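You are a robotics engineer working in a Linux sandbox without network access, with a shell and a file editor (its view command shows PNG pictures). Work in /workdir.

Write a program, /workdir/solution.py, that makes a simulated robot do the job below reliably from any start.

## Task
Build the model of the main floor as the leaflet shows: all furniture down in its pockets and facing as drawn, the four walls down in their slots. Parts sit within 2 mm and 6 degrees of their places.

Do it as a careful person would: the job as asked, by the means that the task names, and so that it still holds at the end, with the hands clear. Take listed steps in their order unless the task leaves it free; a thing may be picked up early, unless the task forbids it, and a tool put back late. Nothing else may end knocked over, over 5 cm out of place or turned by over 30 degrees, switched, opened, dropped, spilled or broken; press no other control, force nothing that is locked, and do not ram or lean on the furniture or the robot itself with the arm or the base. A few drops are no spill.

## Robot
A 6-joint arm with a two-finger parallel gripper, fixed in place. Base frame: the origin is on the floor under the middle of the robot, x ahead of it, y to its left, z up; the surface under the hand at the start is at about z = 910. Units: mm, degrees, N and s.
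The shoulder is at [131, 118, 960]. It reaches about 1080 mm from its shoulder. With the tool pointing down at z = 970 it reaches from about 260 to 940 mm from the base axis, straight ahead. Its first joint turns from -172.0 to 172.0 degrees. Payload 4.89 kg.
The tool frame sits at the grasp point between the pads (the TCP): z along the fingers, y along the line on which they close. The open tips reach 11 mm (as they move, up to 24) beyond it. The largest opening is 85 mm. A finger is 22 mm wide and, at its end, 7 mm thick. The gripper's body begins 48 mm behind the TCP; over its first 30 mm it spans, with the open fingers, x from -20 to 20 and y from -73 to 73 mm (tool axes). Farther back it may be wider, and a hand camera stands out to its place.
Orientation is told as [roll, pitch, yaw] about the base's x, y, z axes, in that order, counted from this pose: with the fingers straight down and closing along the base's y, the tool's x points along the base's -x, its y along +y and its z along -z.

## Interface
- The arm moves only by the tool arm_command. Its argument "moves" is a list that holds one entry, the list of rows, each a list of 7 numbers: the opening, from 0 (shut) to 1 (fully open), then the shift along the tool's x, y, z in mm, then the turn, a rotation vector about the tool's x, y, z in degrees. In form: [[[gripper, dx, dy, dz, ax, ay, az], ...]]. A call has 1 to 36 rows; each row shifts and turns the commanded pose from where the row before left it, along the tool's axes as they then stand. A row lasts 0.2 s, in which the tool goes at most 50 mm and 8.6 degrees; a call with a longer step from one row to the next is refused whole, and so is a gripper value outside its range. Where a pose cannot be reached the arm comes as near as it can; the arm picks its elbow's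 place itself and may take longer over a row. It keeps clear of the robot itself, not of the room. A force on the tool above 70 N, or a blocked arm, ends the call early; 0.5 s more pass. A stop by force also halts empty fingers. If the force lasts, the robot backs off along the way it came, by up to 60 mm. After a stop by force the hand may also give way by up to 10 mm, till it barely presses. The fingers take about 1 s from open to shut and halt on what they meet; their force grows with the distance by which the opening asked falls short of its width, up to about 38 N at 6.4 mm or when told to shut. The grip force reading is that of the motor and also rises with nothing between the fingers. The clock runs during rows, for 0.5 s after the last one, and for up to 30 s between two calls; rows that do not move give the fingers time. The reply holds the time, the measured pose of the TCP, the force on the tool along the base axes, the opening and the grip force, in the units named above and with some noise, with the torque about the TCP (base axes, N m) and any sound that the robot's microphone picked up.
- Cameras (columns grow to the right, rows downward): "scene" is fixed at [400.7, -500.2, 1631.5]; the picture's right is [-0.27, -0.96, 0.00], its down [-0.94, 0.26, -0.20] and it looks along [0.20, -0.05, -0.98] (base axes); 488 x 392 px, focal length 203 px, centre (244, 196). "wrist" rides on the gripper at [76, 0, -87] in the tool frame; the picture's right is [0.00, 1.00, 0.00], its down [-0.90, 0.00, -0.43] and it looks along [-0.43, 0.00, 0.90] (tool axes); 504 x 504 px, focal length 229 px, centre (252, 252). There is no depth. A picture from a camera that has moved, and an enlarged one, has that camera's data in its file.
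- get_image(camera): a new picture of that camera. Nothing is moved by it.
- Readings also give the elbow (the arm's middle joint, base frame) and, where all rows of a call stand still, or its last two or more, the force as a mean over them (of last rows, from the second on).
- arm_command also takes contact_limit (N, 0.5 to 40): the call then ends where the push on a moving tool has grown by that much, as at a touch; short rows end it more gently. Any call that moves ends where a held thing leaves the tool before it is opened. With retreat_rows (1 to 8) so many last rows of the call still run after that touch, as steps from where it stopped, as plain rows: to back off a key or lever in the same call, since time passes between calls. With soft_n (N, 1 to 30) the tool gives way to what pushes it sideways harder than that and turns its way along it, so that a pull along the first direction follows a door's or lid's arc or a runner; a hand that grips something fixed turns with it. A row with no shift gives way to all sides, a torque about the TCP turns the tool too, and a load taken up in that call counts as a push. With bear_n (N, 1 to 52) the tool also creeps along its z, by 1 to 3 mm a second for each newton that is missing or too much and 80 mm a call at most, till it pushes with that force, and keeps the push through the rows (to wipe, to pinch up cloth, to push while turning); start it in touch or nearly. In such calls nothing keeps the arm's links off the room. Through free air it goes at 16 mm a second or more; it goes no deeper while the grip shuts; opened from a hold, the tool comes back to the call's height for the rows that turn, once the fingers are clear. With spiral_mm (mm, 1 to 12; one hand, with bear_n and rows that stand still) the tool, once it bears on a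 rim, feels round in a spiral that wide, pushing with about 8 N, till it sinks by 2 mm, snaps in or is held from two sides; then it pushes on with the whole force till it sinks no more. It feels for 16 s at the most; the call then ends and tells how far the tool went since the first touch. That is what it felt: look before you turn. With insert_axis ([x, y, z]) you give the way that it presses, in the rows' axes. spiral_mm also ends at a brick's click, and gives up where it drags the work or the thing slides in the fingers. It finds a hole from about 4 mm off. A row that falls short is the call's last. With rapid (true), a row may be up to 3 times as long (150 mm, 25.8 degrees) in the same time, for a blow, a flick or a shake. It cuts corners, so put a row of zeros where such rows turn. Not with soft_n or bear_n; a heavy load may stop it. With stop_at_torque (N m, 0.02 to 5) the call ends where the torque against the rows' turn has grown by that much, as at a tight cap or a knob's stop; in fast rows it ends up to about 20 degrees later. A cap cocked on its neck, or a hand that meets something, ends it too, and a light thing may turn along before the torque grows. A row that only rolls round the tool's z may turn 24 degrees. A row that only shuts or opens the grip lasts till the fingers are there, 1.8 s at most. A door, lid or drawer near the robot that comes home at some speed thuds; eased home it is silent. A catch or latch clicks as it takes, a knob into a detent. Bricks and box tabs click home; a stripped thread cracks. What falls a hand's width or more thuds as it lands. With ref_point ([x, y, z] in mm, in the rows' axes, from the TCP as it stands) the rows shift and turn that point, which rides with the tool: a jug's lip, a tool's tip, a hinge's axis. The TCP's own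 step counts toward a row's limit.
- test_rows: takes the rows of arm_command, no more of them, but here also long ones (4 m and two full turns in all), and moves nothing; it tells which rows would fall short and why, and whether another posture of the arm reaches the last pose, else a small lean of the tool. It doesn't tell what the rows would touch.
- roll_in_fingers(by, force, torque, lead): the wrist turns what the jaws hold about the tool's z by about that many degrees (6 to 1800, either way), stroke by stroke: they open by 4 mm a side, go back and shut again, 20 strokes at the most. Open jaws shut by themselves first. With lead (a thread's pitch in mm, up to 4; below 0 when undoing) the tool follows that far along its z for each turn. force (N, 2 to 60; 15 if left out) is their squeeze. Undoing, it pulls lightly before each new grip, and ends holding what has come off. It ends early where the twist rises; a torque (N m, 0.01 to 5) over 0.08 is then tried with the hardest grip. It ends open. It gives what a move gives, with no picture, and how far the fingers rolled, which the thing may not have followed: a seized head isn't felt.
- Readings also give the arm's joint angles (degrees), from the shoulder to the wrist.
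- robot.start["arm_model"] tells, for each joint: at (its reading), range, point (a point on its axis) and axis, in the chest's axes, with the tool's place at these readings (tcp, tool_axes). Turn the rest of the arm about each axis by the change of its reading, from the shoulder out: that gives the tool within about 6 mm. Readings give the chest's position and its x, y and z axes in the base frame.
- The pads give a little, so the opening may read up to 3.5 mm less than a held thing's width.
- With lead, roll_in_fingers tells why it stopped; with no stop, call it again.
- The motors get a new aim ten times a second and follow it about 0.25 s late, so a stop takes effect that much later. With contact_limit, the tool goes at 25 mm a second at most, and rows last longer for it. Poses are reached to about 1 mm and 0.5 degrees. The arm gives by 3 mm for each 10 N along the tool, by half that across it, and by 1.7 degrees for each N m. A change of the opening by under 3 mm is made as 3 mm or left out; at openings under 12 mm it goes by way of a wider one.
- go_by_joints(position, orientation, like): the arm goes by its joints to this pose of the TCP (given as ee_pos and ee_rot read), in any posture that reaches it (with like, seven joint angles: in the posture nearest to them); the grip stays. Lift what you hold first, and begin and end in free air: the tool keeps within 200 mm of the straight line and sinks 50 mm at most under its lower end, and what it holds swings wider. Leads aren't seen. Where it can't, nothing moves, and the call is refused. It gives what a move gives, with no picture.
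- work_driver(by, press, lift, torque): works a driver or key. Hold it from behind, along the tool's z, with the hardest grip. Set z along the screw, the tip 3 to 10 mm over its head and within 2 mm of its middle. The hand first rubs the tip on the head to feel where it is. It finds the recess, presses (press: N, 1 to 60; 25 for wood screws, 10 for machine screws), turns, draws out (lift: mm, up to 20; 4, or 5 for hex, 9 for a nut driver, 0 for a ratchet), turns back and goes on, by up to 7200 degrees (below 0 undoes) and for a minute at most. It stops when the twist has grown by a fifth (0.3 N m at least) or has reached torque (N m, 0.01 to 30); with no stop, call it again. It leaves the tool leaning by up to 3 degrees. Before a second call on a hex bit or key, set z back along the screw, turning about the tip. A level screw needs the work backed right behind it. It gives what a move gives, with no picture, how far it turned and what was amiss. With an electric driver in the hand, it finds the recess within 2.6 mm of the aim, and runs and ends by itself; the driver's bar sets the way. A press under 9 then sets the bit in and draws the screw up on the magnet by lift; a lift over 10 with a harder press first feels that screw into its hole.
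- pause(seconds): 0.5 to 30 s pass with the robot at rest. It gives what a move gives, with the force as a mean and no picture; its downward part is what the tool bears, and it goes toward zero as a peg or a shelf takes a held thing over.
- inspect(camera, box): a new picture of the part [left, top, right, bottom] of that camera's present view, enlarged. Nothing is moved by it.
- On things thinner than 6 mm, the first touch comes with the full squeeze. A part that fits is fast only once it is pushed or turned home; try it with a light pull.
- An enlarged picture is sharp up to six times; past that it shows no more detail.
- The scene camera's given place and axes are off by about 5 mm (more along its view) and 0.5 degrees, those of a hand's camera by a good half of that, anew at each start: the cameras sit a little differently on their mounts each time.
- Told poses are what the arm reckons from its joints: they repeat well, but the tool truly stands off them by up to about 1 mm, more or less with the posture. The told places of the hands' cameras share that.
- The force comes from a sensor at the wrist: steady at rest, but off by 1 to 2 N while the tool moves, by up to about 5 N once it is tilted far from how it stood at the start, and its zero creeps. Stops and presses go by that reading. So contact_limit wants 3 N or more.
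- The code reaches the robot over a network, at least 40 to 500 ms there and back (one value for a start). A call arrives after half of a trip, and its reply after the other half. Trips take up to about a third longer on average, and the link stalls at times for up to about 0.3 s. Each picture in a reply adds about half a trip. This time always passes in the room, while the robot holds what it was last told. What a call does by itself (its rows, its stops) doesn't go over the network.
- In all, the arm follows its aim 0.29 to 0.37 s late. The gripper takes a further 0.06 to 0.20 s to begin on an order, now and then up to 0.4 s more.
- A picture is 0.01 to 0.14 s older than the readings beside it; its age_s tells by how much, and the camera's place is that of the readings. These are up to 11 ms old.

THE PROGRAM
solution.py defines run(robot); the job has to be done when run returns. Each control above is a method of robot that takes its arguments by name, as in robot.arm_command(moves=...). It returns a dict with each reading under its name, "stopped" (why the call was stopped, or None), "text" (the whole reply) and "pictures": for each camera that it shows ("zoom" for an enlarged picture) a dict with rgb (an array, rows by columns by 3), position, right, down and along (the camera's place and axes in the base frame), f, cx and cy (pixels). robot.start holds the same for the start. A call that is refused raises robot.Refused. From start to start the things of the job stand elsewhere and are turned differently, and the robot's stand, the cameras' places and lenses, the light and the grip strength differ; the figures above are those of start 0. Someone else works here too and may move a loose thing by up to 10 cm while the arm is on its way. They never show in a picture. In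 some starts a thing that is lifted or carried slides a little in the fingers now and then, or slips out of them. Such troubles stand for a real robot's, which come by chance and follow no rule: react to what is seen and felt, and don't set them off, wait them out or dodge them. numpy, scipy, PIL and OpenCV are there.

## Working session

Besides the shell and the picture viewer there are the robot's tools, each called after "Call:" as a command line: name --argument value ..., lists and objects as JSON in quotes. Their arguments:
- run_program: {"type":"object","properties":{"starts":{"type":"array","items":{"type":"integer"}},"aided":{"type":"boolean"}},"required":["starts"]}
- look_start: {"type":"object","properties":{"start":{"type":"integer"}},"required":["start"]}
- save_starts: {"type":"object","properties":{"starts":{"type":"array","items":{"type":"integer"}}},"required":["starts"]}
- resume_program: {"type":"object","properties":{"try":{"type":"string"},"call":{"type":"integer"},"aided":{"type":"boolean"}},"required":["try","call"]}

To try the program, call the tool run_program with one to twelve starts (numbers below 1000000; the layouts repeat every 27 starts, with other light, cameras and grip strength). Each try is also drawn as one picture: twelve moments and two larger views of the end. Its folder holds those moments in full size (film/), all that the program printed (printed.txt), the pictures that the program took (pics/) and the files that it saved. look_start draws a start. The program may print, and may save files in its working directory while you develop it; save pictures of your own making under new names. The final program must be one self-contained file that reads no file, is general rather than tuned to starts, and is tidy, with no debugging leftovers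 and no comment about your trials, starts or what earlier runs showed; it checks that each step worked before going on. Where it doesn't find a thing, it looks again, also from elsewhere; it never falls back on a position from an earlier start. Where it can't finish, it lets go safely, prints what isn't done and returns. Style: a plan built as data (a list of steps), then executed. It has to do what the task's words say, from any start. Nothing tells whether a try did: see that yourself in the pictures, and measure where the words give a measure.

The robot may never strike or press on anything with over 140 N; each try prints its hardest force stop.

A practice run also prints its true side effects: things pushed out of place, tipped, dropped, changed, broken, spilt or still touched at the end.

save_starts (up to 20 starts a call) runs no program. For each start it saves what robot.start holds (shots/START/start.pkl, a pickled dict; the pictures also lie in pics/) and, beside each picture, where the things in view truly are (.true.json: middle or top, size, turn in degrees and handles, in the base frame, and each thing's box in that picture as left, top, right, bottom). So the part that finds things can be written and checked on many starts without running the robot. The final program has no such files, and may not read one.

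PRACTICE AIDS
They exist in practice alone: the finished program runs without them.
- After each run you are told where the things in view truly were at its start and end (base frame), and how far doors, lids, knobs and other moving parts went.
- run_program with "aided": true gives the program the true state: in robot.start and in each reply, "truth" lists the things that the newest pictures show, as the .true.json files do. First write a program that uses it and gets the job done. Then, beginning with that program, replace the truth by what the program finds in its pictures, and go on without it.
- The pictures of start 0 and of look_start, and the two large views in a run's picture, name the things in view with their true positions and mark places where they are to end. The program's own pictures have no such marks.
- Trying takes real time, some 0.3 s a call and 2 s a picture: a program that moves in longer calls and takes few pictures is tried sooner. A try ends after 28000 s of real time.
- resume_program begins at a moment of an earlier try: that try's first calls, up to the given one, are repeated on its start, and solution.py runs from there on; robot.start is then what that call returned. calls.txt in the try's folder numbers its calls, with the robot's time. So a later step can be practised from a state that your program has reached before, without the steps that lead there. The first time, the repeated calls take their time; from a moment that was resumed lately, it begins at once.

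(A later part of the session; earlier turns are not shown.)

Call:
run_program --starts '[0,4,11,15,29,35]'

```text
start 0: the program ran to its end; ended at 3097 s after 1145 calls; force stops 0; side effects: none; picture: runs/022_start0/film.png
truly, at the start (base frame, mm): model base middle [561.0, -380.0, 920.0], turned -136.0 degrees; model sink counter middle [633.0, -54.0, 935.0], turned 160.0 degrees; model range middle [999.0, -170.0, 935.0], turned -150.0 degrees; model fridge middle [198.0, -650.0, 947.0], turned 139.0 degrees; model island middle [949.0, -19.0, 931.0], turned 34.0 degrees; model dining table middle [967.0, -256.0, 928.0], turned -156.0 degrees; model chair middle [198.0, -794.0, 931.0], turned 90.0 degrees; model chair middle [281.0, -495.0, 931.0], turned -95.0 degrees; model chair middle [674.0, -133.0, 931.0], turned -83.0 degrees; model chair middle [838.0, -146.0, 931.0], turned 153.0 degrees; model sofa middle [428.0, -840.0, 929.0], turned 179.0 degrees; model coffee table middle [232.0, -419.0, 921.0], turned 17.0 degrees; model lamp table middle [431.0, -648.0, 933.0], turned 126.0 degrees; model mirror wall middle [631.0, -630.0, 977.0], turned -157.0 degrees; model cupboard wall middle [825.0, -382.0, 977.0], turned -130.0 degrees; model wide window wall middle [794.0, -224.0, 977.0], turned -26.0 degrees
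truly, at the end (base frame, mm): model base middle [560.0, -379.0, 920.0], turned -136.0 degrees; model sink counter middle [706.0, -260.0, 949.0], turned -46.0 degrees; model range middle [693.0, -318.0, 955.0], turned -145.0 degrees; model fridge middle [717.0, -398.0, 925.0], turned -58.0 degrees; model island middle [612.0, -289.0, 945.0], turned -136.0 degrees; model dining table middle [555.0, -385.0, 942.0], turned 134.0 degrees; model chair middle [527.0, -357.0, 945.0], turned 45.0 degrees; model chair middle [526.0, -414.0, 945.0], turned 134.0 degrees; model chair middle [582.0, -414.0, 945.0], turned -136.0 degrees; model chair middle [583.0, -357.0, 945.0], turned -45.0 degrees; model sofa middle [476.0, -493.0, 943.0], turned -135.0 degrees; model coffee table middle [475.0, -461.0, 935.0], turned 45.0 degrees; model lamp table middle [554.0, -462.0, 947.0], turned -45.0 degrees; model mirror wall middle [597.0, -441.0, 991.0], turned -132.0 degrees; model cupboard wall middle [705.0, -339.0, 979.0], turned -136.0 degrees; model wide window wall middle [709.0, -237.0, 979.0], turned -46.0 degrees
arm was blocked (hand on something outside); the commanded pose is now the measured one [0.3 0.1 1.3]
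   [619] STOP stopped in row 3: the arm was blocked (hand on something outside); the commanded pose is now the measured one [ 0.3 -0.8  1.5]
[669 p286 2030s] search missing ['wide window wall']
   BLOCKED mirror wall mirror wall [ 560. -484.  983.] yaw 45 up 1.00
mirror wall: it is not where it was
[734 p314 2237s] search missing ['mirror wall', 'wide window wall']
[740 p317 2280s] search missing ['mirror wall', 'wide window wall']
[724 p309 2280s] examine 0 0.14/206 mirror wall [ 560. -484.  983.] yaw 45 up 1.00
[789 p341 2435s] search missing ['mirror wall', 'wide window wall']
[842 p367 2615s] search missing ['mirror wall', 'wide window wall']
   [843] STOP the arm fell short [ 1.8 -0.3  0.5]
   [844] STOP the arm fell short [ 1.7 -0.1  0.8]
   [845] STOP the arm fell short [1.2 0.1 1.1]
   [846] STOP the arm fell short [ 1.1 -0.4 -0.1]
   [862] STOP stopped in row 3: the arm was blocked; the commanded pose is now the measured one [ 0.7 -1.6  2. ]
[913 p398 2824s] search missing ['mirror wall', 'wide window wall']
[930 p406 2876s] search missing ['fridge', 'mirror wall', 'wide window wall']
[936 p409 2936s] search missing ['wide window wall']
[920 p401 2936s] examine 0 0.15/396 fridge off 0.0 -0.0 0.0 0.0 0.0 0.0
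   BLOCKED fridge fridge [ 717. -398.  925.] yaw -57 up -0.01
[950 p416 2979s] search missing ['range', 'wide window wall']
[956 p419 3050s] search missing ['wide window wall']
[940 p411 3050s] examine 0 0.10/539 range off -0.0 0.0 0.0 0.0 0.0 0.0
[966 p424 3079s] search missing ['range', 'wide window wall']
[972 p427 3153s] search missing ['range', 'wide window wall']
[956 p419 3153s] examine 0 0.18/966 range off 1.2 -7.0 7.5 -0.4 0.5 -9.1
[1020 p451 3338s] search missing ['range', 'wide window wall']
[1073 p477 3538s] search missing ['range', 'wide window wall']
   [1074] STOP the arm fell short [1.4 0.3 0.6]
   [1075] STOP the arm fell short [1.3 0.2 0.1]
   [1076] STOP the arm fell short [0.8 0.2 0.6]
   [1077] STOP the arm fell short [ 0.7 -0.7  0.6]
   [1093] STOP stopped in row 2: the arm was blocked; the commanded pose is now the measured one [ 0.1 -0.9  0.8]
[1144 p508 3769s] search missing ['range', 'wide window wall']
Not done: the fridge of step 2 is not in its place.
Not done: the range of step 2 is not in its place.
Not done: the mirror wall of step 5 is not in its place.
Not done: the cupboard wall of step 5 is not in its place.

start 4: the program ran to its end; ended at 1623 s after 501 calls; force stops 0; side effects: none; picture: runs/022_start4/film.png
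truly, at the start (base frame, mm): model base middle [659.0, -272.0, 920.0], turned -135.0 degrees; model sink counter middle [935.0, 197.0, 935.0], turned -70.0 degrees; model range middle [663.0, 33.0, 935.0], turned 180.0 degrees; model fridge middle [240.0, -480.0, 947.0], turned 66.0 degrees; model island middle [946.0, -177.0, 931.0], turned 140.0 degrees; model dining table middle [565.0, -184.0, 928.0], turned 138.0 degrees; model chair middle [644.0, -640.0, 931.0], turned -154.0 degrees; model chair middle [381.0, -473.0, 931.0], turned -167.0 degrees; model chair middle [867.0, 169.0, 931.0], turned 142.0 degrees; model chair middle [924.0, 38.0, 931.0], turned 72.0 degrees; model sofa middle [409.0, -644.0, 929.0], turned -90.0 degrees; model coffee table middle [357.0, -396.0, 921.0], turned 125.0 degrees; model lamp table middle [190.0, -418.0, 933.0], turned 69.0 degrees; model mirror wall middle [756.0, -463.0, 977.0], turned -161.0 degrees; model cupboard wall middle [860.0, -265.0, 977.0], turned -134.0 degrees; model wide window wall middle [818.0, -44.0, 977.0], turned -53.0 degrees
truly, at the end (base frame, mm): model base middle [659.0, -272.0, 920.0], turned -135.0 degrees; model sink counter middle [804.0, -151.0, 949.0], turned -45.0 degrees; model range middle [798.0, -213.0, 949.0], turned -135.0 degrees; model fridge middle [759.0, -248.0, 961.0], turned -135.0 degrees; model island middle [709.0, -181.0, 945.0], turned -135.0 degrees; model dining table middle [654.0, -279.0, 942.0], turned 136.0 degrees; model chair middle [683.0, -306.0, 945.0], turned -134.0 degrees; model chair middle [683.0, -250.0, 945.0], turned -44.0 degrees; model chair middle [626.0, -251.0, 945.0], turned 45.0 degrees; model chair middle [627.0, -307.0, 945.0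], turned 136.0 degrees; model sofa middle [578.0, -387.0, 943.0], turned -135.0 degrees; model coffee table middle [576.0, -355.0, 935.0], turned -135.0 degrees; model lamp table middle [655.0, -356.0, 947.0], turned 135.0 degrees; model mirror wall middle [663.0, -375.0, 979.0], turned -135.0 degrees; model cupboard wall middle [860.0, -266.0, 977.0], turned -134.0 degrees; model wide window wall middle [806.0, -128.0, 979.0], turned -45.0 degrees
[0 p0 137s] survey edge [-45.42 203.  ] level 910.6 n=22 missing []
   [62] STOP stopped in row 13: the held thing left the tool; the commanded pose is now the measured one [0.1 0.1 0.1]
fridge: it slipped out of the fingers
   [113] taps [np.float64(4.3), np.float64(4.3), np.float64(-0.4), np.float64(-0.6)] True
   [137] taps [np.float64(6.5), np.float64(5.6), np.float64(0.9), np.float64(0.8)] True
   [238] taps [np.float64(5.2), np.float64(0.2), np.float64(0.2)] True
   [311] taps [np.float64(5.9), np.float64(6.0), np.float64(0.6), np.float64(0.6)] True
   [413] STOP stopped in row 8: the held thing left the tool; the commanded pose is now the measured one [0.2 1.  0.2]
cupboard wall: it slipped out of the fingers
[420 p170 1336s] search missing ['wide window wall']
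   BLOCKED cupboard wall cupboard wall [ 860. -266.  977.] yaw -134 up 1.00
   BLOCKED cupboard wall wide window wall [818. -44. 978.] yaw 127 up 1.00
   BLOCKED cupboard wall three window wall [ 498. -493.  978.] yaw 127 up 1.00
   BLOCKED cupboard wall cupboard wall [ 860. -266.  977.] yaw -134 up 1.00
   BLOCKED cupboard wall three window wall [ 498. -493.  978.] yaw 127 up 1.00
   [477] STOP stopped in row 8: the held thing left the tool; the commanded pose is now the measured one [0.1 0.2 0.4]
three window wall: it slipped out of the fingers
[484 p197 1616s] search missing ['wide window wall']
   BLOCKED three window wall three window wall [ 501. -492.  977.] yaw 127 up 1.00
   BLOCKED three window wall cupboard wall [ 860. -266.  977.] yaw -134 up 1.00
Not done: the cupboard wall of step 5 is not in its place.
Not done: the three window wall of step 5 is not in its place.

start 11: the program ran to its end; ended at 1829 s after 614 calls; force stops 0; side effects: none; picture: runs/022_start11/film.png
truly, at the start (base frame, mm): model base middle [348.0, -529.0, 920.0], turned -134.0 degrees; model sink counter middle [379.0, -304.0, 935.0], turned 62.0 degrees; model range middle [474.0, -92.0, 935.0], turned 74.0 degrees; model fridge middle [72.0, -574.0, 947.0], turned 20.0 degrees; model island middle [711.0, -142.0, 931.0], turned 16.0 degrees; model dining table middle [485.0, -232.0, 928.0], turned 24.0 degrees; model chair middle [19.0, -811.0, 931.0], turned -110.0 degrees; model chair middle [262.0, -833.0, 931.0], turned -167.0 degrees; model chair middle [767.0, -381.0, 931.0], turned -130.0 degrees; model chair middle [554.0, -110.0, 931.0], turned 39.0 degrees; model sofa middle [168.0, -1003.0, 929.0], turned 6.0 degrees; model coffee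 table middle [-25.0, -687.0, 921.0], turned 102.0 degrees; model lamp table middle [498.0, -816.0, 933.0], turned -153.0 degrees; model mirror wall middle [382.0, -722.0, 977.0], turned -142.0 degrees; model cupboard wall middle [542.0, -560.0, 977.0], turned -131.0 degrees; model wide window wall middle [604.0, -330.0, 977.0], turned -33.0 degrees
truly, at the end (base frame, mm): model base middle [348.0, -529.0, 920.0], turned -134.0 degrees; model sink counter middle [492.0, -407.0, 949.0], turned -44.0 degrees; model range middle [487.0, -469.0, 949.0], turned -134.0 degrees; model fridge middle [448.0, -503.0, 961.0], turned -134.0 degrees; model island middle [397.0, -437.0, 945.0], turned -134.0 degrees; model dining table middle [344.0, -535.0, 942.0], turned -44.0 degrees; model chair middle [316.0, -564.0, 945.0], turned 136.0 degrees; model chair middle [372.0, -563.0, 945.0], turned -134.0 degrees; model chair middle [371.0, -507.0, 945.0], turned -44.0 degrees; model chair middle [314.0, -507.0, 945.0], turned 46.0 degrees; model sofa middle [268.0, -645.0, 943.0], turned -134.0 degrees; model coffee table middle [80.0, -640.0, 921.0], turned 164.0 degrees; model lamp table middle [344.0, -611.0, 947.0], turned -134.0 degrees; model mirror wall middle [352.0, -632.0, 979.0], turned -134.0 degrees; model cupboard wall middle [494.0, -486.0, 979.0], turned -134.0 degrees; model wide window wall middle [494.0, -383.0, 979.0], turned -44.0 degrees
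[53 p25 135s] search missing ['wide window wall']
[89 p42 201s] search missing ['wide window wall']
[0 p0 258s] survey edge [-45.49 206.  ] level 911.0 n=22 missing []
   [186] taps [np.float64(3.8), np.float64(3.3), np.float64(3.5), np.float64(2.9)] True
[251 p109 635s] plan lean 10 w20 tw15 cost 0.5+3.8+0.5 STAGE
   [257] STOP stopped in row 22: the held thing left the tool; the commanded pose is now the measured one [ 0.3 -0.4 -0.3]
chair: it slipped out of the fingers
[395 p166 1112s] plan lean 30 w34 tw0 cost 1.8+3.5+2.5 STAGE
   [402] STOP stopped in row 6: the held thing left the tool; the commanded pose is now the measured one [-0.1 -1.2  0.1]
sofa: it slipped out of the fingers
   [450] STOP stopped in row 19: the held thing left the tool; the commanded pose is now the measured one [ 0.  -0.8 -1. ]
coffee table: it slipped out of the fingers
   BLOCKED coffee table coffee table [  79. -640.  922.] yaw 164 up -1.00
   BLOCKED coffee table coffee table [  79. -640.  922.] yaw 164 up -1.00
   BLOCKED coffee table coffee table [  79. -640.  922.] yaw 164 up -1.00
   BLOCKED coffee table coffee table [  79. -640.  922.] yaw 164 up -1.00
   BLOCKED coffee table coffee table [  79. -640.  922.] yaw 164 up -1.00
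Not done: the coffee table of step 4 is not in its place.

start 15: the program ran to its end; ended at 1508 s after 558 calls; force stops 0; side effects: none; picture: runs/022_start15/film.png
truly, at the start (base frame, mm): model base middle [694.0, -32.0, 920.0], turned -92.0 degrees; model sink counter middle [586.0, 402.0, 935.0], turned 168.0 degrees; model range middle [736.0, 357.0, 935.0], turned -21.0 degrees; model fridge middle [782.0, -378.0, 947.0], turned 36.0 degrees; model island middle [837.0, 334.0, 931.0], turned -55.0 degrees; model dining table middle [457.0, 199.0, 928.0], turned -151.0 degrees; model chair middle [783.0, -495.0, 931.0], turned 69.0 degrees; model chair middle [598.0, -341.0, 931.0], turned 107.0 degrees; model chair middle [819.0, 421.0, 931.0], turned -84.0 degrees; model chair middle [942.0, -29.0, 931.0], turned -53.0 degrees; model sofa middle [1083.0, -211.0, 929.0], turned 128.0 degrees; model coffee table middle [498.0, -121.0, 921.0], turned -24.0 degrees; model lamp table middle [533.0, -23.0, 933.0], turned -174.0 degrees; model mirror wall middle [839.0, -152.0, 977.0], turned -91.0 degrees; model cupboard wall middle [845.0, 116.0, 977.0], turned -78.0 degrees; model wide window wall middle [666.0, 246.0, 977.0], turned 2.0 degrees
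truly, at the end (base frame, mm): model base middle [694.0, -34.0, 920.0], turned -92.0 degrees; model sink counter middle [720.0, 153.0, 949.0], turned -3.0 degrees; model range middle [757.0, 103.0, 949.0], turned -92.0 degrees; model fridge middle [752.0, 51.0, 961.0], turned -92.0 degrees; model island middle [670.0, 67.0, 945.0], turned -92.0 degrees; model dining table middle [695.0, -42.0, 942.0], turned 177.0 degrees; model chair middle [693.0, -81.0, 945.0], turned 178.0 degrees; model chair middle [696.0, -2.0, 945.0], turned -2.0 degrees; model chair middle [655.0, -40.0, 945.0], turned 87.0 degrees; model chair middle [735.0, -43.0, 945.0], turned -92.0 degrees; model sofa middle [711.0, -173.0, 943.0], turned -92.0 degrees; model coffee table middle [688.0, -152.0, 935.0], turned 88.0 degrees; model lamp table middle [747.0, -98.0, 947.0], turned -92.0 degrees; model mirror wall middle [766.0, -107.0, 979.0], turned -92.0 degrees; model cupboard wall middle [775.0, 95.0, 979.0], turned -92.0 degrees; model wide window wall middle [706.0, 172.0, 979.0], turned -2.0 degrees
[0 p0 124s] survey edge [  0.15 236.  ] level 912.1 n=22 missing []
   [85] STOP stopped in row 5: the held thing left the tool; the commanded pose is now the measured one [-0.8  0.4 -0.7]
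range: it slipped out of the fingers
[96 p42 258s] plan lean 0 w64 tw0 cost 12.7+1.1+0.6 STAGE
[111 p46 295s] plan lean 20 w64 tw-15 cost 9.1+4.4+0.6 STAGE
[176 p68 505s] feel_in timeout
   [170] taps [np.float64(6.6), np.float64(6.6), np.float64(6.6), np.float64(6.6), np.float64(6.4), np.float64(6.4), np.float64(6.1)] False
   [232] taps [np.float64(5.6), np.float64(5.5), np.float64(0.2), np.float64(0.1)] True
[366 p143 1002s] plan lean 40 w8 tw-15 cost 10.8+3.7+1.0 STAGE

start 29: the program ran to its end; ended at 1314 s after 492 calls; force stops 0; side effects: none; picture: runs/022_start29/film.png
truly, at the start (base frame, mm): model base middle [645.0, -56.0, 920.0], turned -88.0 degrees; model sink counter middle [472.0, 208.0, 935.0], turned 107.0 degrees; model range middle [527.0, 345.0, 935.0], turned -19.0 degrees; model fridge middle [532.0, -348.0, 947.0], turned -132.0 degrees; model island middle [822.0, 300.0, 931.0], turned 168.0 degrees; model dining table middle [622.0, 407.0, 928.0], turned -130.0 degrees; model chair middle [707.0, -461.0, 931.0], turned -4.0 degrees; model chair middle [675.0, -510.0, 931.0], turned 72.0 degrees; model chair middle [603.0, 307.0, 931.0], turned 27.0 degrees; model chair middle [780.0, 187.0, 931.0], turned -9.0 degrees; model sofa middle [885.0, -430.0, 929.0], turned -45.0 degrees; model coffee table middle [722.0, -520.0, 921.0], turned -78.0 degrees; model lamp table middle [516.0, -438.0, 933.0], turned -86.0 degrees; model mirror wall middle [897.0, -145.0, 977.0], turned -108.0 degrees; model cupboard wall middle [825.0, 104.0, 977.0], turned -97.0 degrees; model wide window wall middle [631.0, 222.0, 977.0], turned 0.0 degrees
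truly, at the end (base frame, mm): model base middle [646.0, -56.0, 920.0], turned -88.0 degrees; model sink counter middle [656.0, 133.0, 949.0], turned 2.0 degrees; model range middle [697.0, 86.0, 949.0], turned -88.0 degrees; model fridge middle [696.0, 33.0, 961.0], turned -88.0 degrees; model island middle [613.0, 42.0, 945.0], turned -88.0 degrees; model dining table middle [647.0, -64.0, 942.0], turned -180.0 degrees; model chair middle [649.0, -103.0, 945.0], turned -178.0 degrees; model chair middle [607.0, -65.0, 945.0], turned 93.0 degrees; model chair middle [646.0, -24.0, 945.0], turned 2.0 degrees; model chair middle [687.0, -62.0, 945.0], turned -88.0 degrees; model sofa middle [674.0, -193.0, 943.0], turned -88.0 degrees; model coffee table middle [649.0, -174.0, 935.0], turned -88.0 degrees; model lamp table middle [703.0, -116.0, 947.0], turned 2.0 degrees; model mirror wall middle [724.0, -124.0, 979.0], turned -88.0 degrees; model cupboard wall middle [715.0, 79.0, 979.0], turned -88.0 degrees; model wide window wall middle [641.0, 150.0, 979.0], turned 2.0 degrees
[0 p0 115s] survey edge [  0.6 239. ] level 911.4 n=22 missing []
   [88] taps [np.float64(5.1), np.float64(-0.4), np.float64(-0.5)] True
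   [282] taps [np.float64(5.6), np.float64(6.5), np.float64(0.3), np.float64(0.3)] True

start 35: the program ran to its end; ended at 1507 s after 534 calls; force stops 0; side effects: none; picture: runs/022_start35/film.png
truly, at the start (base frame, mm): model base middle [624.0, -80.0, 920.0], turned -179.0 degrees; model sink counter middle [573.0, 363.0, 935.0], turned -170.0 degrees; model range middle [682.0, 123.0, 935.0], turned 174.0 degrees; model fridge middle [520.0, -232.0, 947.0], turned 25.0 degrees; model island middle [756.0, 338.0, 931.0], turned -38.0 degrees; model dining table middle [518.0, 232.0, 928.0], turned -22.0 degrees; model chair middle [727.0, -252.0, 931.0], turned -29.0 degrees; model chair middle [709.0, -588.0, 931.0], turned 166.0 degrees; model chair middle [882.0, 168.0, 931.0], turned 77.0 degrees; model sofa middle [543.0, -516.0, 929.0], turned 42.0 degrees; model coffee table middle [614.0, -299.0, 921.0], turned 157.0 degrees; model lamp table middle [866.0, -488.0, 933.0], turned -106.0 degrees; model mirror wall middle [898.0, -205.0, 977.0], turned -96.0 degrees; model cupboard wall middle [904.0, 46.0, 977.0], turned -84.0 degrees; model wide window wall middle [755.0, 197.0, 977.0], turned 18.0 degrees; model three window wall middle [800.0, -371.0, 977.0], turned 25.0 degrees
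truly, at the end (base frame, mm): model base middle [624.0, -80.0, 920.0], turned -179.0 degrees; model sink counter middle [812.0, -96.0, 949.0], turned -89.0 degrees; model range middle [765.0, -136.0, 949.0], turned -179.0 degrees; model fridge middle [712.0, -134.0, 961.0], turned -179.0 degrees; model island middle [724.0, -50.0, 945.0], turned -180.0 degrees; model dining table middle [616.0, -81.0, 942.0], turned -89.0 degrees; model chair middle [617.0, -121.0, 945.0], turned -179.0 degrees; model chair middle [616.0, -42.0, 945.0], turned 0.0 degrees; model chair middle [577.0, -81.0, 945.0], turned 91.0 degrees; model chair middle [657.0, -81.0, 945.0], turned -89.0 degrees; model sofa middle [486.0, -105.0, 943.0], turned -179.0 degrees; model coffee table middle [506.0, -80.0, 935.0], turned -179.0 degrees; model lamp table middle [563.0, -136.0, 947.0], turned -89.0 degrees; model mirror wall middle [554.0, -152.0, 979.0], turned -179.0 degrees; model cupboard wall middle [757.0, -153.0, 979.0], turned -179.0 degrees; model wide window wall middle [831.0, -81.0, 979.0], turned -89.0 degrees
[52 p25 122s] search missing ['lamp table']
[0 p0 172s] survey edge [ -1.08 290.  ] level 911.6 n=22 missing []
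[113 p53 241s] plan lean 10 w24 tw0 cost 0.9+0.5+0.6 STAGE
[269 p114 694s] plan lean 10 w20 tw15 cost 0.1+6.5+0.7 STAGE
   BLOCKED mirror wall mirror wall [ 554. -152.  980.] yaw -179 up 1.00
   BLOCKED mirror wall mirror wall [ 554. -152.  980.] yaw -179 up 1.00
   BLOCKED mirror wall mirror wall [ 554. -152.  980.] yaw -179 up 1.00
   BLOCKED mirror wall mirror wall [ 554. -152.  980.] yaw -179 up 1.00
[527 p219 1648s] review mirror wall
Not done: the mirror wall of step 5 is not in its place.
```

```bash
cd /workdir && grep -n "" runs/022_start0/full.txt | sed 's/np.float64//g' | cut -c1-150 | grep -v "taps ok" | awk '/mirror/{f=1} f' | head -42; echo; grep -h "STOP\|slipped" runs/022_start0/full.txt | head -5| cut -c1-120; echo; tail -32 runs/022_start35/full.txt | cut -c1-130
```

```text
56:[365 p151 1043s] examine 1 0.66/224 mirror wall [ 588. -649.  978.] yaw 23 up 1.00
57:[369 p153 1043s] plan lean 10 w6 tw0 cost 1.3+0.7+0.7 
58:[395 p163 1153s] examine 1 0.18/210 mirror wall [ 563. -483.  985.] yaw 45 up 1.00
59:[397 p164 1154s] plan lean 7 w6 tw0 cost 1.3+0.7+0.7 
60:   [408 p167] in hand 2.8 0.5 1.2 0.0 0.3 -0.1
61:[423 p174 1274s] examine 1 0.61/229 mirror wall [ 560. -484.  983.] yaw 45 up 1.00
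62:   BLOCKED mirror wall mirror wall [ 560. -484.  983.] yaw 45 up 1.00
63:[425 p175 1310s] examine 1 0.83/317 cupboard wall [ 825. -382.  978.] yaw -130 up 1.00
64:[429 p177 1311s] plan lean 20 w6 tw0 cost 0.4+0.7+1.1 
65:[482 p199 1553s] search missing ['wide window wall']
66:[488 p202 1601s] search missing ['wide window wall']
67:[474 p195 1601s] examine 0 0.35/281 cupboard wall off -4.0 -0.2 5.2 -0.1 -0.1 0.1
68:[488 p202 1616s] examine 1 0.88/304 wide window wall [ 794. -225.  978.] yaw -26 up 1.00
69:   BLOCKED cupboard wall wide window wall [ 794. -225.  978.] yaw -26 up 1.00
70:[492 p204 1620s] examine 1 0.76/293 three window wall [ 351. -620.  978.] yaw 142 up 1.00
71:   BLOCKED cupboard wall three window wall [ 351. -620.  978.] yaw 142 up 1.00
72:[544 p230 1740s] search missing ['wide window wall']
73:[597 p256 1870s] search missing ['wide window wall']
74:   [598] STOP the arm fell short [1.7 1.  0.8]
75:   [599] STOP the arm fell short [1.1 0.1 1. ]
76:   [600] STOP the arm fell short [1.8 0.  1. ]
77:   [601] STOP the arm fell short [ 1.7 -0.1  0.6]
78:   [615] STOP stopped in row 8: the arm was blocked (hand on something outside); the commanded pose is now the measured one [ 1.2 -0.4  1.2]
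79:   [616] STOP stopped in row 2: the arm was blocked; the commanded pose is now the measured one [ 0.4 -0.8  1.4]
80:   [617] STOP stopped in row 3: the arm was blocked; the commanded pose is now the measured one [ 0.3 -0.5  1.7]
81:   [618] STOP stopped in row 4: the arm was blocked (hand on something outside); the commanded pose is now the measured one [0.3 0.1 1.3]
82:   [619] STOP stopped in row 3: the arm was blocked (hand on something outside); the commanded pose is now the measured one [ 0.3 -0.8  1.5]
83:[669 p286 2030s] search missing ['wide window wall']
84:[669 p286 2030s] plan lean 0 w6 tw0 cost 0.0+0.5+0.5 
85:[694 p296 2112s] examine 1 0.90/288 wide window wall off -0.2 0.0 -0.7 -0.1 0.1 -0.1
86:   BLOCKED mirror wall mirror wall [ 560. -484.  983.] yaw 45 up 1.00
87:[696 p297 2131s] plan lean 0 w6 tw0 cost 0.0+0.6+0.5 
88:[720 p307 2211s] examine 1 0.77/279 three window wall off 0.5 0.1 -0.9 0.0 0.0 -0.1
89:[722 p308 2212s] plan lean 14 w6 tw0 cost 1.3+0.7+0.7 
90:mirror wall: it is not where it was
91:[734 p314 2237s] search missing ['mirror wall', 'wide window wall']
92:[740 p317 2280s] search missing ['mirror wall', 'wide window wall']
93:[724 p309 2280s] examine 0 0.14/206 mirror wall [ 560. -484.  983.] yaw 45 up 1.00
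94:[789 p341 2435s] search missing ['mirror wall', 'wide window wall']
95:[842 p367 2615s] search missing ['mirror wall', 'wide window wall']
96:   [843] STOP the arm fell short [ 1.8 -0.3  0.5]
97:   [844] STOP the arm fell short [ 1.7 -0.1  0.8]

   [203] STOP stopped in row 36: the held thing left the tool; the commanded pose is now the measured one [-0.9  0.9  0.
chair: it slipped out of the fingers
   [598] STOP the arm fell short [1.7 1.  0.8]
   [599] STOP the arm fell short [1.1 0.1 1. ]
   [600] STOP the arm fell short [1.8 0.  1. ]

[332 p137 881s] examine 1 0.75/364 lamp table [ 866. -487.  935.] yaw 74 up 1.00
[336 p139 882s] plan lean 20 w18 tw0 cost 0.4+0.6+1.8 
   [347] taps ok [np.float64(0.1), np.float64(0.1)] True
[352 p145 922s] examine 1 0.70/273 lamp table off -0.3 -0.3 -0.3 0.0 -0.1 -0.9
[354 p146 929s] examine 1 0.76/581 sofa [ 543. -516.  930.] yaw 42 up 1.00
[358 p148 932s] plan lean 0 w36 tw0 cost 0.0+0.7+1.0 
   [370] taps ok [np.float64(-0.6), np.float64(-0.7)] True
[375 p154 988s] examine 1 0.75/416 sofa off -0.3 0.0 -0.2 -0.4 0.1 -0.0
[377 p155 996s] examine 1 0.71/619 coffee table [ 614. -299.  922.] yaw 157 up 1.00
[381 p157 999s] plan lean 0 w36 tw0 cost 0.4+0.7+1.3 
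   [391 p160] in hand 0.4 0.3 -0.5 0.0 -2.4 -0.0
   [392] taps ok [np.float64(-0.2), np.float64(-0.2)] True
[397 p163 1079s] examine 1 0.60/593 coffee table off 0.1 0.5 -0.7 0.8 -0.7 -0.0
[405 p167 1105s] examine 1 0.82/262 mirror wall [ 897. -205.  978.] yaw -97 up 1.00
[409 p169 1107s] plan lean 40 w6 tw0 cost 4.3+0.7+0.5 
   [419 p172] in hand -1.5 0.4 -2.4 0.1 0.6 -0.1
[434 p179 1194s] examine 1 0.81/196 mirror wall off 0.9 1.0 -0.2 4.4 -0.1 0.1
   BLOCKED mirror wall mirror wall [ 554. -152.  980.] yaw -179 up 1.00
[436 p180 1231s] examine 1 0.73/360 cupboard wall [903.  46. 978.] yaw -84 up 1.00
[440 p182 1233s] plan lean 10 w6 tw0 cost 0.1+1.1+0.9 
[465 p192 1348s] examine 1 0.77/237 cupboard wall off -0.2 -0.1 0.0 0.0 -0.2 0.1
   BLOCKED mirror wall mirror wall [ 554. -152.  980.] yaw -179 up 1.00
[467 p193 1402s] examine 1 0.87/292 wide window wall [755. 198. 978.] yaw 18 up 1.00
[471 p195 1404s] plan lean 0 w6 tw0 cost 0.0+0.5+0.7 
[495 p205 1489s] examine 1 0.90/290 wide window wall off -0.3 0.0 0.1 -0.2 -0.1 -0.0
   BLOCKED mirror wall mirror wall [ 554. -152.  980.] yaw -179 up 1.00
[497 p206 1523s] examine 1 0.74/330 three window wall [ 800. -371.  978.] yaw 25 up 1.00
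[501 p208 1524s] plan lean 0 w6 tw0 cost 0.0+0.6+0.6 
[525 p218 1603s] examine 1 0.76/293 three window wall off 0.9 0.2 0.0 -0.0 -0.2 -0.1
   BLOCKED mirror wall mirror wall [ 554. -152.  980.] yaw -179 up 1.00
[527 p219 1648s] review mirror wall
Not done: the mirror wall of step 5 is not in its place.
```

```bash
cd /workdir && grep -h "wall off\|in hand" runs/022_start{4,11,15,29}/full.txt | cut -c1-110
```

```text
[400 p163 1277s] examine 1 0.93/176 mirror wall off -0.7 -0.4 -0.3 -0.0 0.1 -0.1
[470 p192 1554s] examine 1 0.89/252 wide window wall off -0.1 0.5 -0.4 0.1 -0.0 0.0
   [185 p82] in hand -0.0 -0.5 3.6 0.0 -1.3 -0.3
[496 p205 1517s] examine 1 0.88/255 mirror wall off 0.4 0.7 -0.6 0.3 -0.1 0.0
[533 p221 1642s] examine 1 0.93/177 cupboard wall off -0.5 0.2 -0.2 0.0 -0.1 -0.0
[569 p237 1745s] examine 1 0.81/246 wide window wall off 0.6 -0.1 -0.6 -0.1 -0.1 -0.0
[605 p253 1839s] examine 1 0.72/270 three window wall off 0.2 0.1 -0.1 -0.1 0.0 0.0
   [134 p51] in hand 0.8 -0.5 9.5 -0.2 -3.4 0.0
   [180 p68] in hand -0.4 0.5 5.3 0.2 -1.3 -0.9
   [325 p125] in hand 1.1 0.1 -1.8 0.0 -0.7 -0.1
   [374 p144] in hand 0.9 -0.4 3.1 -0.4 -1.6 0.9
[455 p178 1313s] examine 1 0.93/208 mirror wall off -0.2 0.0 -0.3 -0.0 0.0 -0.0
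[485 p191 1442s] examine 1 0.91/243 cupboard wall off -0.5 0.0 -0.0 0.0 0.0 0.2
   [500 p197] in hand 0.4 0.5 9.4 0.0 -0.1 -0.1
[519 p207 1535s] examine 1 0.92/249 wide window wall off -0.2 -0.2 -0.2 0.0 0.0 -0.0
[549 p220 1626s] examine 1 0.82/313 three window wall off 0.2 0.0 -0.4 -0.1 0.1 -0.0
   [111 p48] in hand 0.6 0.5 5.6 0.1 1.1 -0.2
   [159 p67] in hand 0.0 0.6 2.4 -0.1 -0.3 0.1
   [362 p151] in hand -0.3 1.3 -9.8 0.0 0.0 0.0
   [382 p159] in hand 0.9 -0.9 10.4 -0.3 0.1 0.0
[392 p162 1111s] examine 1 0.77/267 mirror wall off 0.2 0.8 -0.4 0.1 0.1 -0.0
[422 p175 1227s] examine 1 0.84/252 cupboard wall off -0.3 -0.3 -0.5 -0.1 0.0 -0.0
   [442 p185] in hand -0.2 0.3 5.4 -0.0 0.0 0.0
[452 p188 1326s] examine 1 0.74/282 wide window wall off 0.4 2.7 -0.5 1.4 -0.2 -0.2
   [468 p194] in hand -0.1 0.1 2.4 0.1 -0.2 -0.2
[483 p201 1445s] examine 1 0.71/268 three window wall off -0.8 -1.5 -1.0 -0.8 0.0 -0.1
```

```bash
cd /workdir && ls && wc -l src/*.py dev/*.py && cat src/10_geometry.py src/20_shape.py
```

```text
dev
pics
runs
shots
solution.py
src
start0
view
    94 src/10_geometry.py
   108 src/20_shape.py
   175 src/30_models.py
   239 src/40_match.py
    31 src/45_calib.py
   217 src/50_search.py
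   239 src/60_arm.py
    87 src/70_hand.py
   119 src/80_room.py
   212 src/81_survey.py
   136 src/82_transfer.py
   331 src/90_build.py
     7 dev/basem.py
    41 dev/bundle.py
    41 dev/bundle3.py
    15 dev/c1.py
    14 dev/c2.py
    18 dev/c3.py
    22 dev/c4.py
    19 dev/c5.py
    26 dev/cal7.py
    22 dev/data.py
    52 dev/dims.py
    29 dev/e1.py
    35 dev/e2.py
    26 dev/e3.py
    28 dev/e4.py
    66 dev/e5.py
    53 dev/e6.py
    54 dev/e7.py
    11 dev/ed.py
    74 dev/explib.py
     7 dev/f2.py
    21 dev/fake.py
    74 dev/fitbase.py
    38 dev/fitp.py
    23 dev/lay.py
    20 dev/layouts.py
    20 dev/lib.py
     8 dev/m.py
    63 dev/main.py
    11 dev/mont.py
    27 dev/ortho.py
    22 dev/p_drop.py
    26 dev/parts.py
    19 dev/pm.py
    19 dev/post.py
     5 dev/show.py
    28 dev/spy.py
    20 dev/t1.py
    15 dev/t2.py
    20 dev/t3.py
    19 dev/t4.py
    13 dev/t4b.py
    17 dev/t5.py
    12 dev/t6.py
    13 dev/t7.py
    15 dev/t8.py
    24 dev/t9.py
    12 dev/tab.py
    15 dev/tedge.py
     5 dev/w1.py
  3272 total
"""Builds the model of the main floor as its leaflet shows.

The hand's camera finds every part by matching a model of it to the pictures.
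Each part is then picked up, lined up over its pocket by eye, set down by feel
and checked. Lengths are in mm, angles in degrees, poses are 4 x 4 matrices in
the robot's base frame unless a name says otherwise.
"""
import collections
import contextlib
import functools
import itertools
from dataclasses import dataclass, field, replace

import cv2
import numpy as np
from numpy.linalg import inv, norm
from scipy import ndimage
from scipy.optimize import least_squares
from scipy.sparse import csgraph
from scipy.spatial import ConvexHull
from scipy.spatial.transform import Rotation

# ---------------------------------------------------------------- geometry

X, Y, Z = np.eye(3)


def pose(rotation=np.eye(3), position=(0, 0, 0)):
    m = np.eye(4)
    m[:3, :3], m[:3, 3] = rotation, position
    return m


def shift(x=0.0, y=0.0, z=0.0):
    return pose(position=(x, y, z))


def turn(axis, degrees=1.0):
    return pose(cv2.Rodrigues(np.radians(degrees) * np.asarray(axis, float))[0])


def flat_pose(x, y, z, yaw):
    return shift(x, y, z) @ turn(Z, yaw)


def to_pose(vector):
    """The pose with this shift and rotation vector (six numbers)."""
    return shift(*vector[:3]) @ turn(vector[3:])


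def to_vector(m):
    return np.r_[m[:3, 3], Rotation.from_matrix(m[:3, :3]).as_rotvec(degrees=True)]


def turn_about(point, axis, degrees):
    return shift(*point) @ turn(axis, degrees) @ shift(*-point)


def apply(m, points):
    return np.asarray(points) @ m[:3, :3].T + m[:3, 3]


def unit(v):
    return v / (norm(v, axis=-1, keepdims=True) + 1e-12)


def bearing(v):
    return np.degrees(np.arctan2(v[1], v[0]))


def heading(degrees):
    return np.array([np.cos(np.radians(degrees)), np.sin(np.radians(degrees)), 0.0])


def gap(a, b):
    """Distance and angle between two poses."""
    d = to_vector(inv(a) @ b)
    return norm(d[:3]), norm(d[3:])


def blend(a, b, t):
    d = to_vector(inv(a) @ b)
    return a @ to_pose(d * t)


def spaced(lo, hi, step):
    """Middles of equal pieces of lo..hi, none longer than step."""
    n = max(1, int(np.ceil((hi - lo) / step)))
    return lo + (np.arange(n) + 0.5) * (hi - lo) / n


def lattice(*axes):
    return np.stack(np.meshgrid(*axes, indexing="ij"), -1).reshape(-1, len(axes))


# ------------------------------------------------------------------ shapes

BOX, POST, HOLE = range(3)


def box(x0, x1, y0, y1, z0, z1, colour, top=None, bevel=0.0):
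    return BOX, (x0, y0, z0), (x1, y1, z1), colour, top or colour, bevel


def post(x, y, radius, z0, z1, colour, top=None):
    return POST, (x - radius, y - radius, z0), (x + radius, y + radius, z1), colour, top or colour, 0.0


def hole(x0, x1, y0, y1, z0, z1, colour, floor):
    return HOLE, (x0, y0, z0), (x1, y1, z1), colour, floor, 0.0


class Shape:
    """A body of boxes and upright posts, less holes, with its foot at z = 0."""

    def __init__(self, *pieces):
        self.pieces = pieces
        kind, lo, hi, side, top, bevel = zip(*pieces)
        self.kind, self.bevel = np.array(kind), np.array(bevel)
        self.lo, self.hi = np.array(lo, float), np.array(hi, float)
        self.colours = np.array([side, top], float)
        solid = self.kind != HOLE
        self.bounds = np.array([self.lo[solid].min(0), self.hi[solid].max(0)])
        self.centre = self.bounds.mean(0)
        self.radius = norm(self.bounds[1] - self.centre)
        self.corners = lattice(*self.bounds.T)
        self._edges = {}

    def grown(self, margin):
        return [(kind, np.subtract(lo, margin), np.add(hi, margin), *more) for kind, lo, hi, *more in self.pieces]

    def cast(self, origin, rays):
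        """Depth of the first hit of each ray (inf for none) and its face: 3 * piece + axis."""
        rays = np.where(abs(rays) < 1e-9, 1e-9, rays).T
        a = (self.lo - origin).T[:, :, None] / rays[:, None]
        b = (self.hi - origin).T[:, :, None] / rays[:, None]
        near, far = np.minimum(a, b), np.maximum(a, b)
        posts = self.kind == POST
        if posts.any():
            middle = (self.lo + self.hi)[posts, :2] / 2 - origin[:2]
            radius = (self.hi - self.lo)[posts, :1] / 2
            square = rays[0] ** 2 + rays[1] ** 2
            closest = middle @ rays[:2] / square
            half = closest ** 2 - ((middle ** 2).sum(1, keepdims=True) - radius ** 2) / square
            half = np.sign(half) * np.sqrt(abs(half))
            near[:2, posts], far[:2, posts] = closest - half, closest + half
        enter, leave = near.max(0), far.min(0)
        holes = np.flatnonzero(self.kind == HOLE)
        hit = np.where((enter < leave) & (enter > 0), enter, np.inf)
        hit[holes] = np.inf
        each = np.arange(rays.shape[1])
        piece = hit.argmin(0)
        depth, face = hit[piece, each], 3 * piece + near[:, piece, each].argmax(0)
        for _ in range(2 if len(holes) else 0):
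            inside = (enter[holes] < depth) & (depth < leave[holes])
            piece, sinks = holes[inside.argmax(0)], inside.any(0)
            depth = np.where(sinks, leave[piece, each], depth)
            face = np.where(sinks, 3 * piece + far[:, piece, each].argmin(0), face)
        return depth, face

    def edges(self, step, eye=None):
        """Points on the edges, their directions and their pieces; with eye, posts' outlines too."""
        if step not in self._edges:
            self._edges[step] = self._fixed_edges(step)
        rows = [self._edges[step]]
        for i in np.flatnonzero(self.kind == POST) if eye is not None else ():
            middle, radius = (self.lo[i] + self.hi[i]) / 2, (self.hi[i, 0] - self.lo[i, 0]) / 2
            away = max(norm((eye - middle)[:2]), radius)
            for side in (-1, 1):
                angle = bearing(eye - middle) + side * np.degrees(np.arccos(radius / away))
                x, y, _ = middle + radius * heading(angle)
                rows.append([[x, y, z, *Z, i] for z in spaced(self.lo[i, 2], self.hi[i, 2], step)])
        rows = np.vstack(rows)
        return rows[:, :3], rows[:, 3:6], rows[:, 6].astype(int)

    def _fixed_edges(self, step):
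        rows = []
        for i, (lo, hi) in enumerate(zip(self.lo, self.hi)):
            if self.kind[i] == POST:
                radius = (hi[0] - lo[0]) / 2
                for angle, z in lattice(spaced(0, 360, np.degrees(step / radius)), (lo[2], hi[2])):
                    x, y, _ = (lo + hi) / 2 + radius * heading(angle)
                    rows.append([x, y, z, *heading(angle + 90), i])
                continue
            for axis in np.flatnonzero(hi - lo > 1.5):
                spans = [(a, b) if b - a > 0.25 else ((a + b) / 2,) for a, b in zip(lo, hi)]
                finer = min(step, max((hi - lo)[axis] / 6, 1.0))
                spans[axis] = spaced(lo[axis] + self.bevel[i], hi[axis] - self.bevel[i], finer)
                rows += [[*p, *np.eye(3)[axis], i] for p in lattice(*spans)]
        return np.array(rows)

    def distance(self, points):
        """Distance of points from the solid pieces; below zero inside."""
        solid = self.kind != HOLE
        middle, half = (self.lo + self.hi)[solid] / 2, (self.hi - self.lo)[solid] / 2
        offset = points[:, None] - middle
        out = abs(offset) - half
        posts = self.kind[solid] == POST
        out[:, posts, 0] = norm(offset[:, posts, :2], axis=2) - half[posts, 0]
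        out[:, posts, 1] = -1e3
        return (norm(np.maximum(out, 0), axis=2) + np.minimum(out.max(2), 0)).min(1)
```

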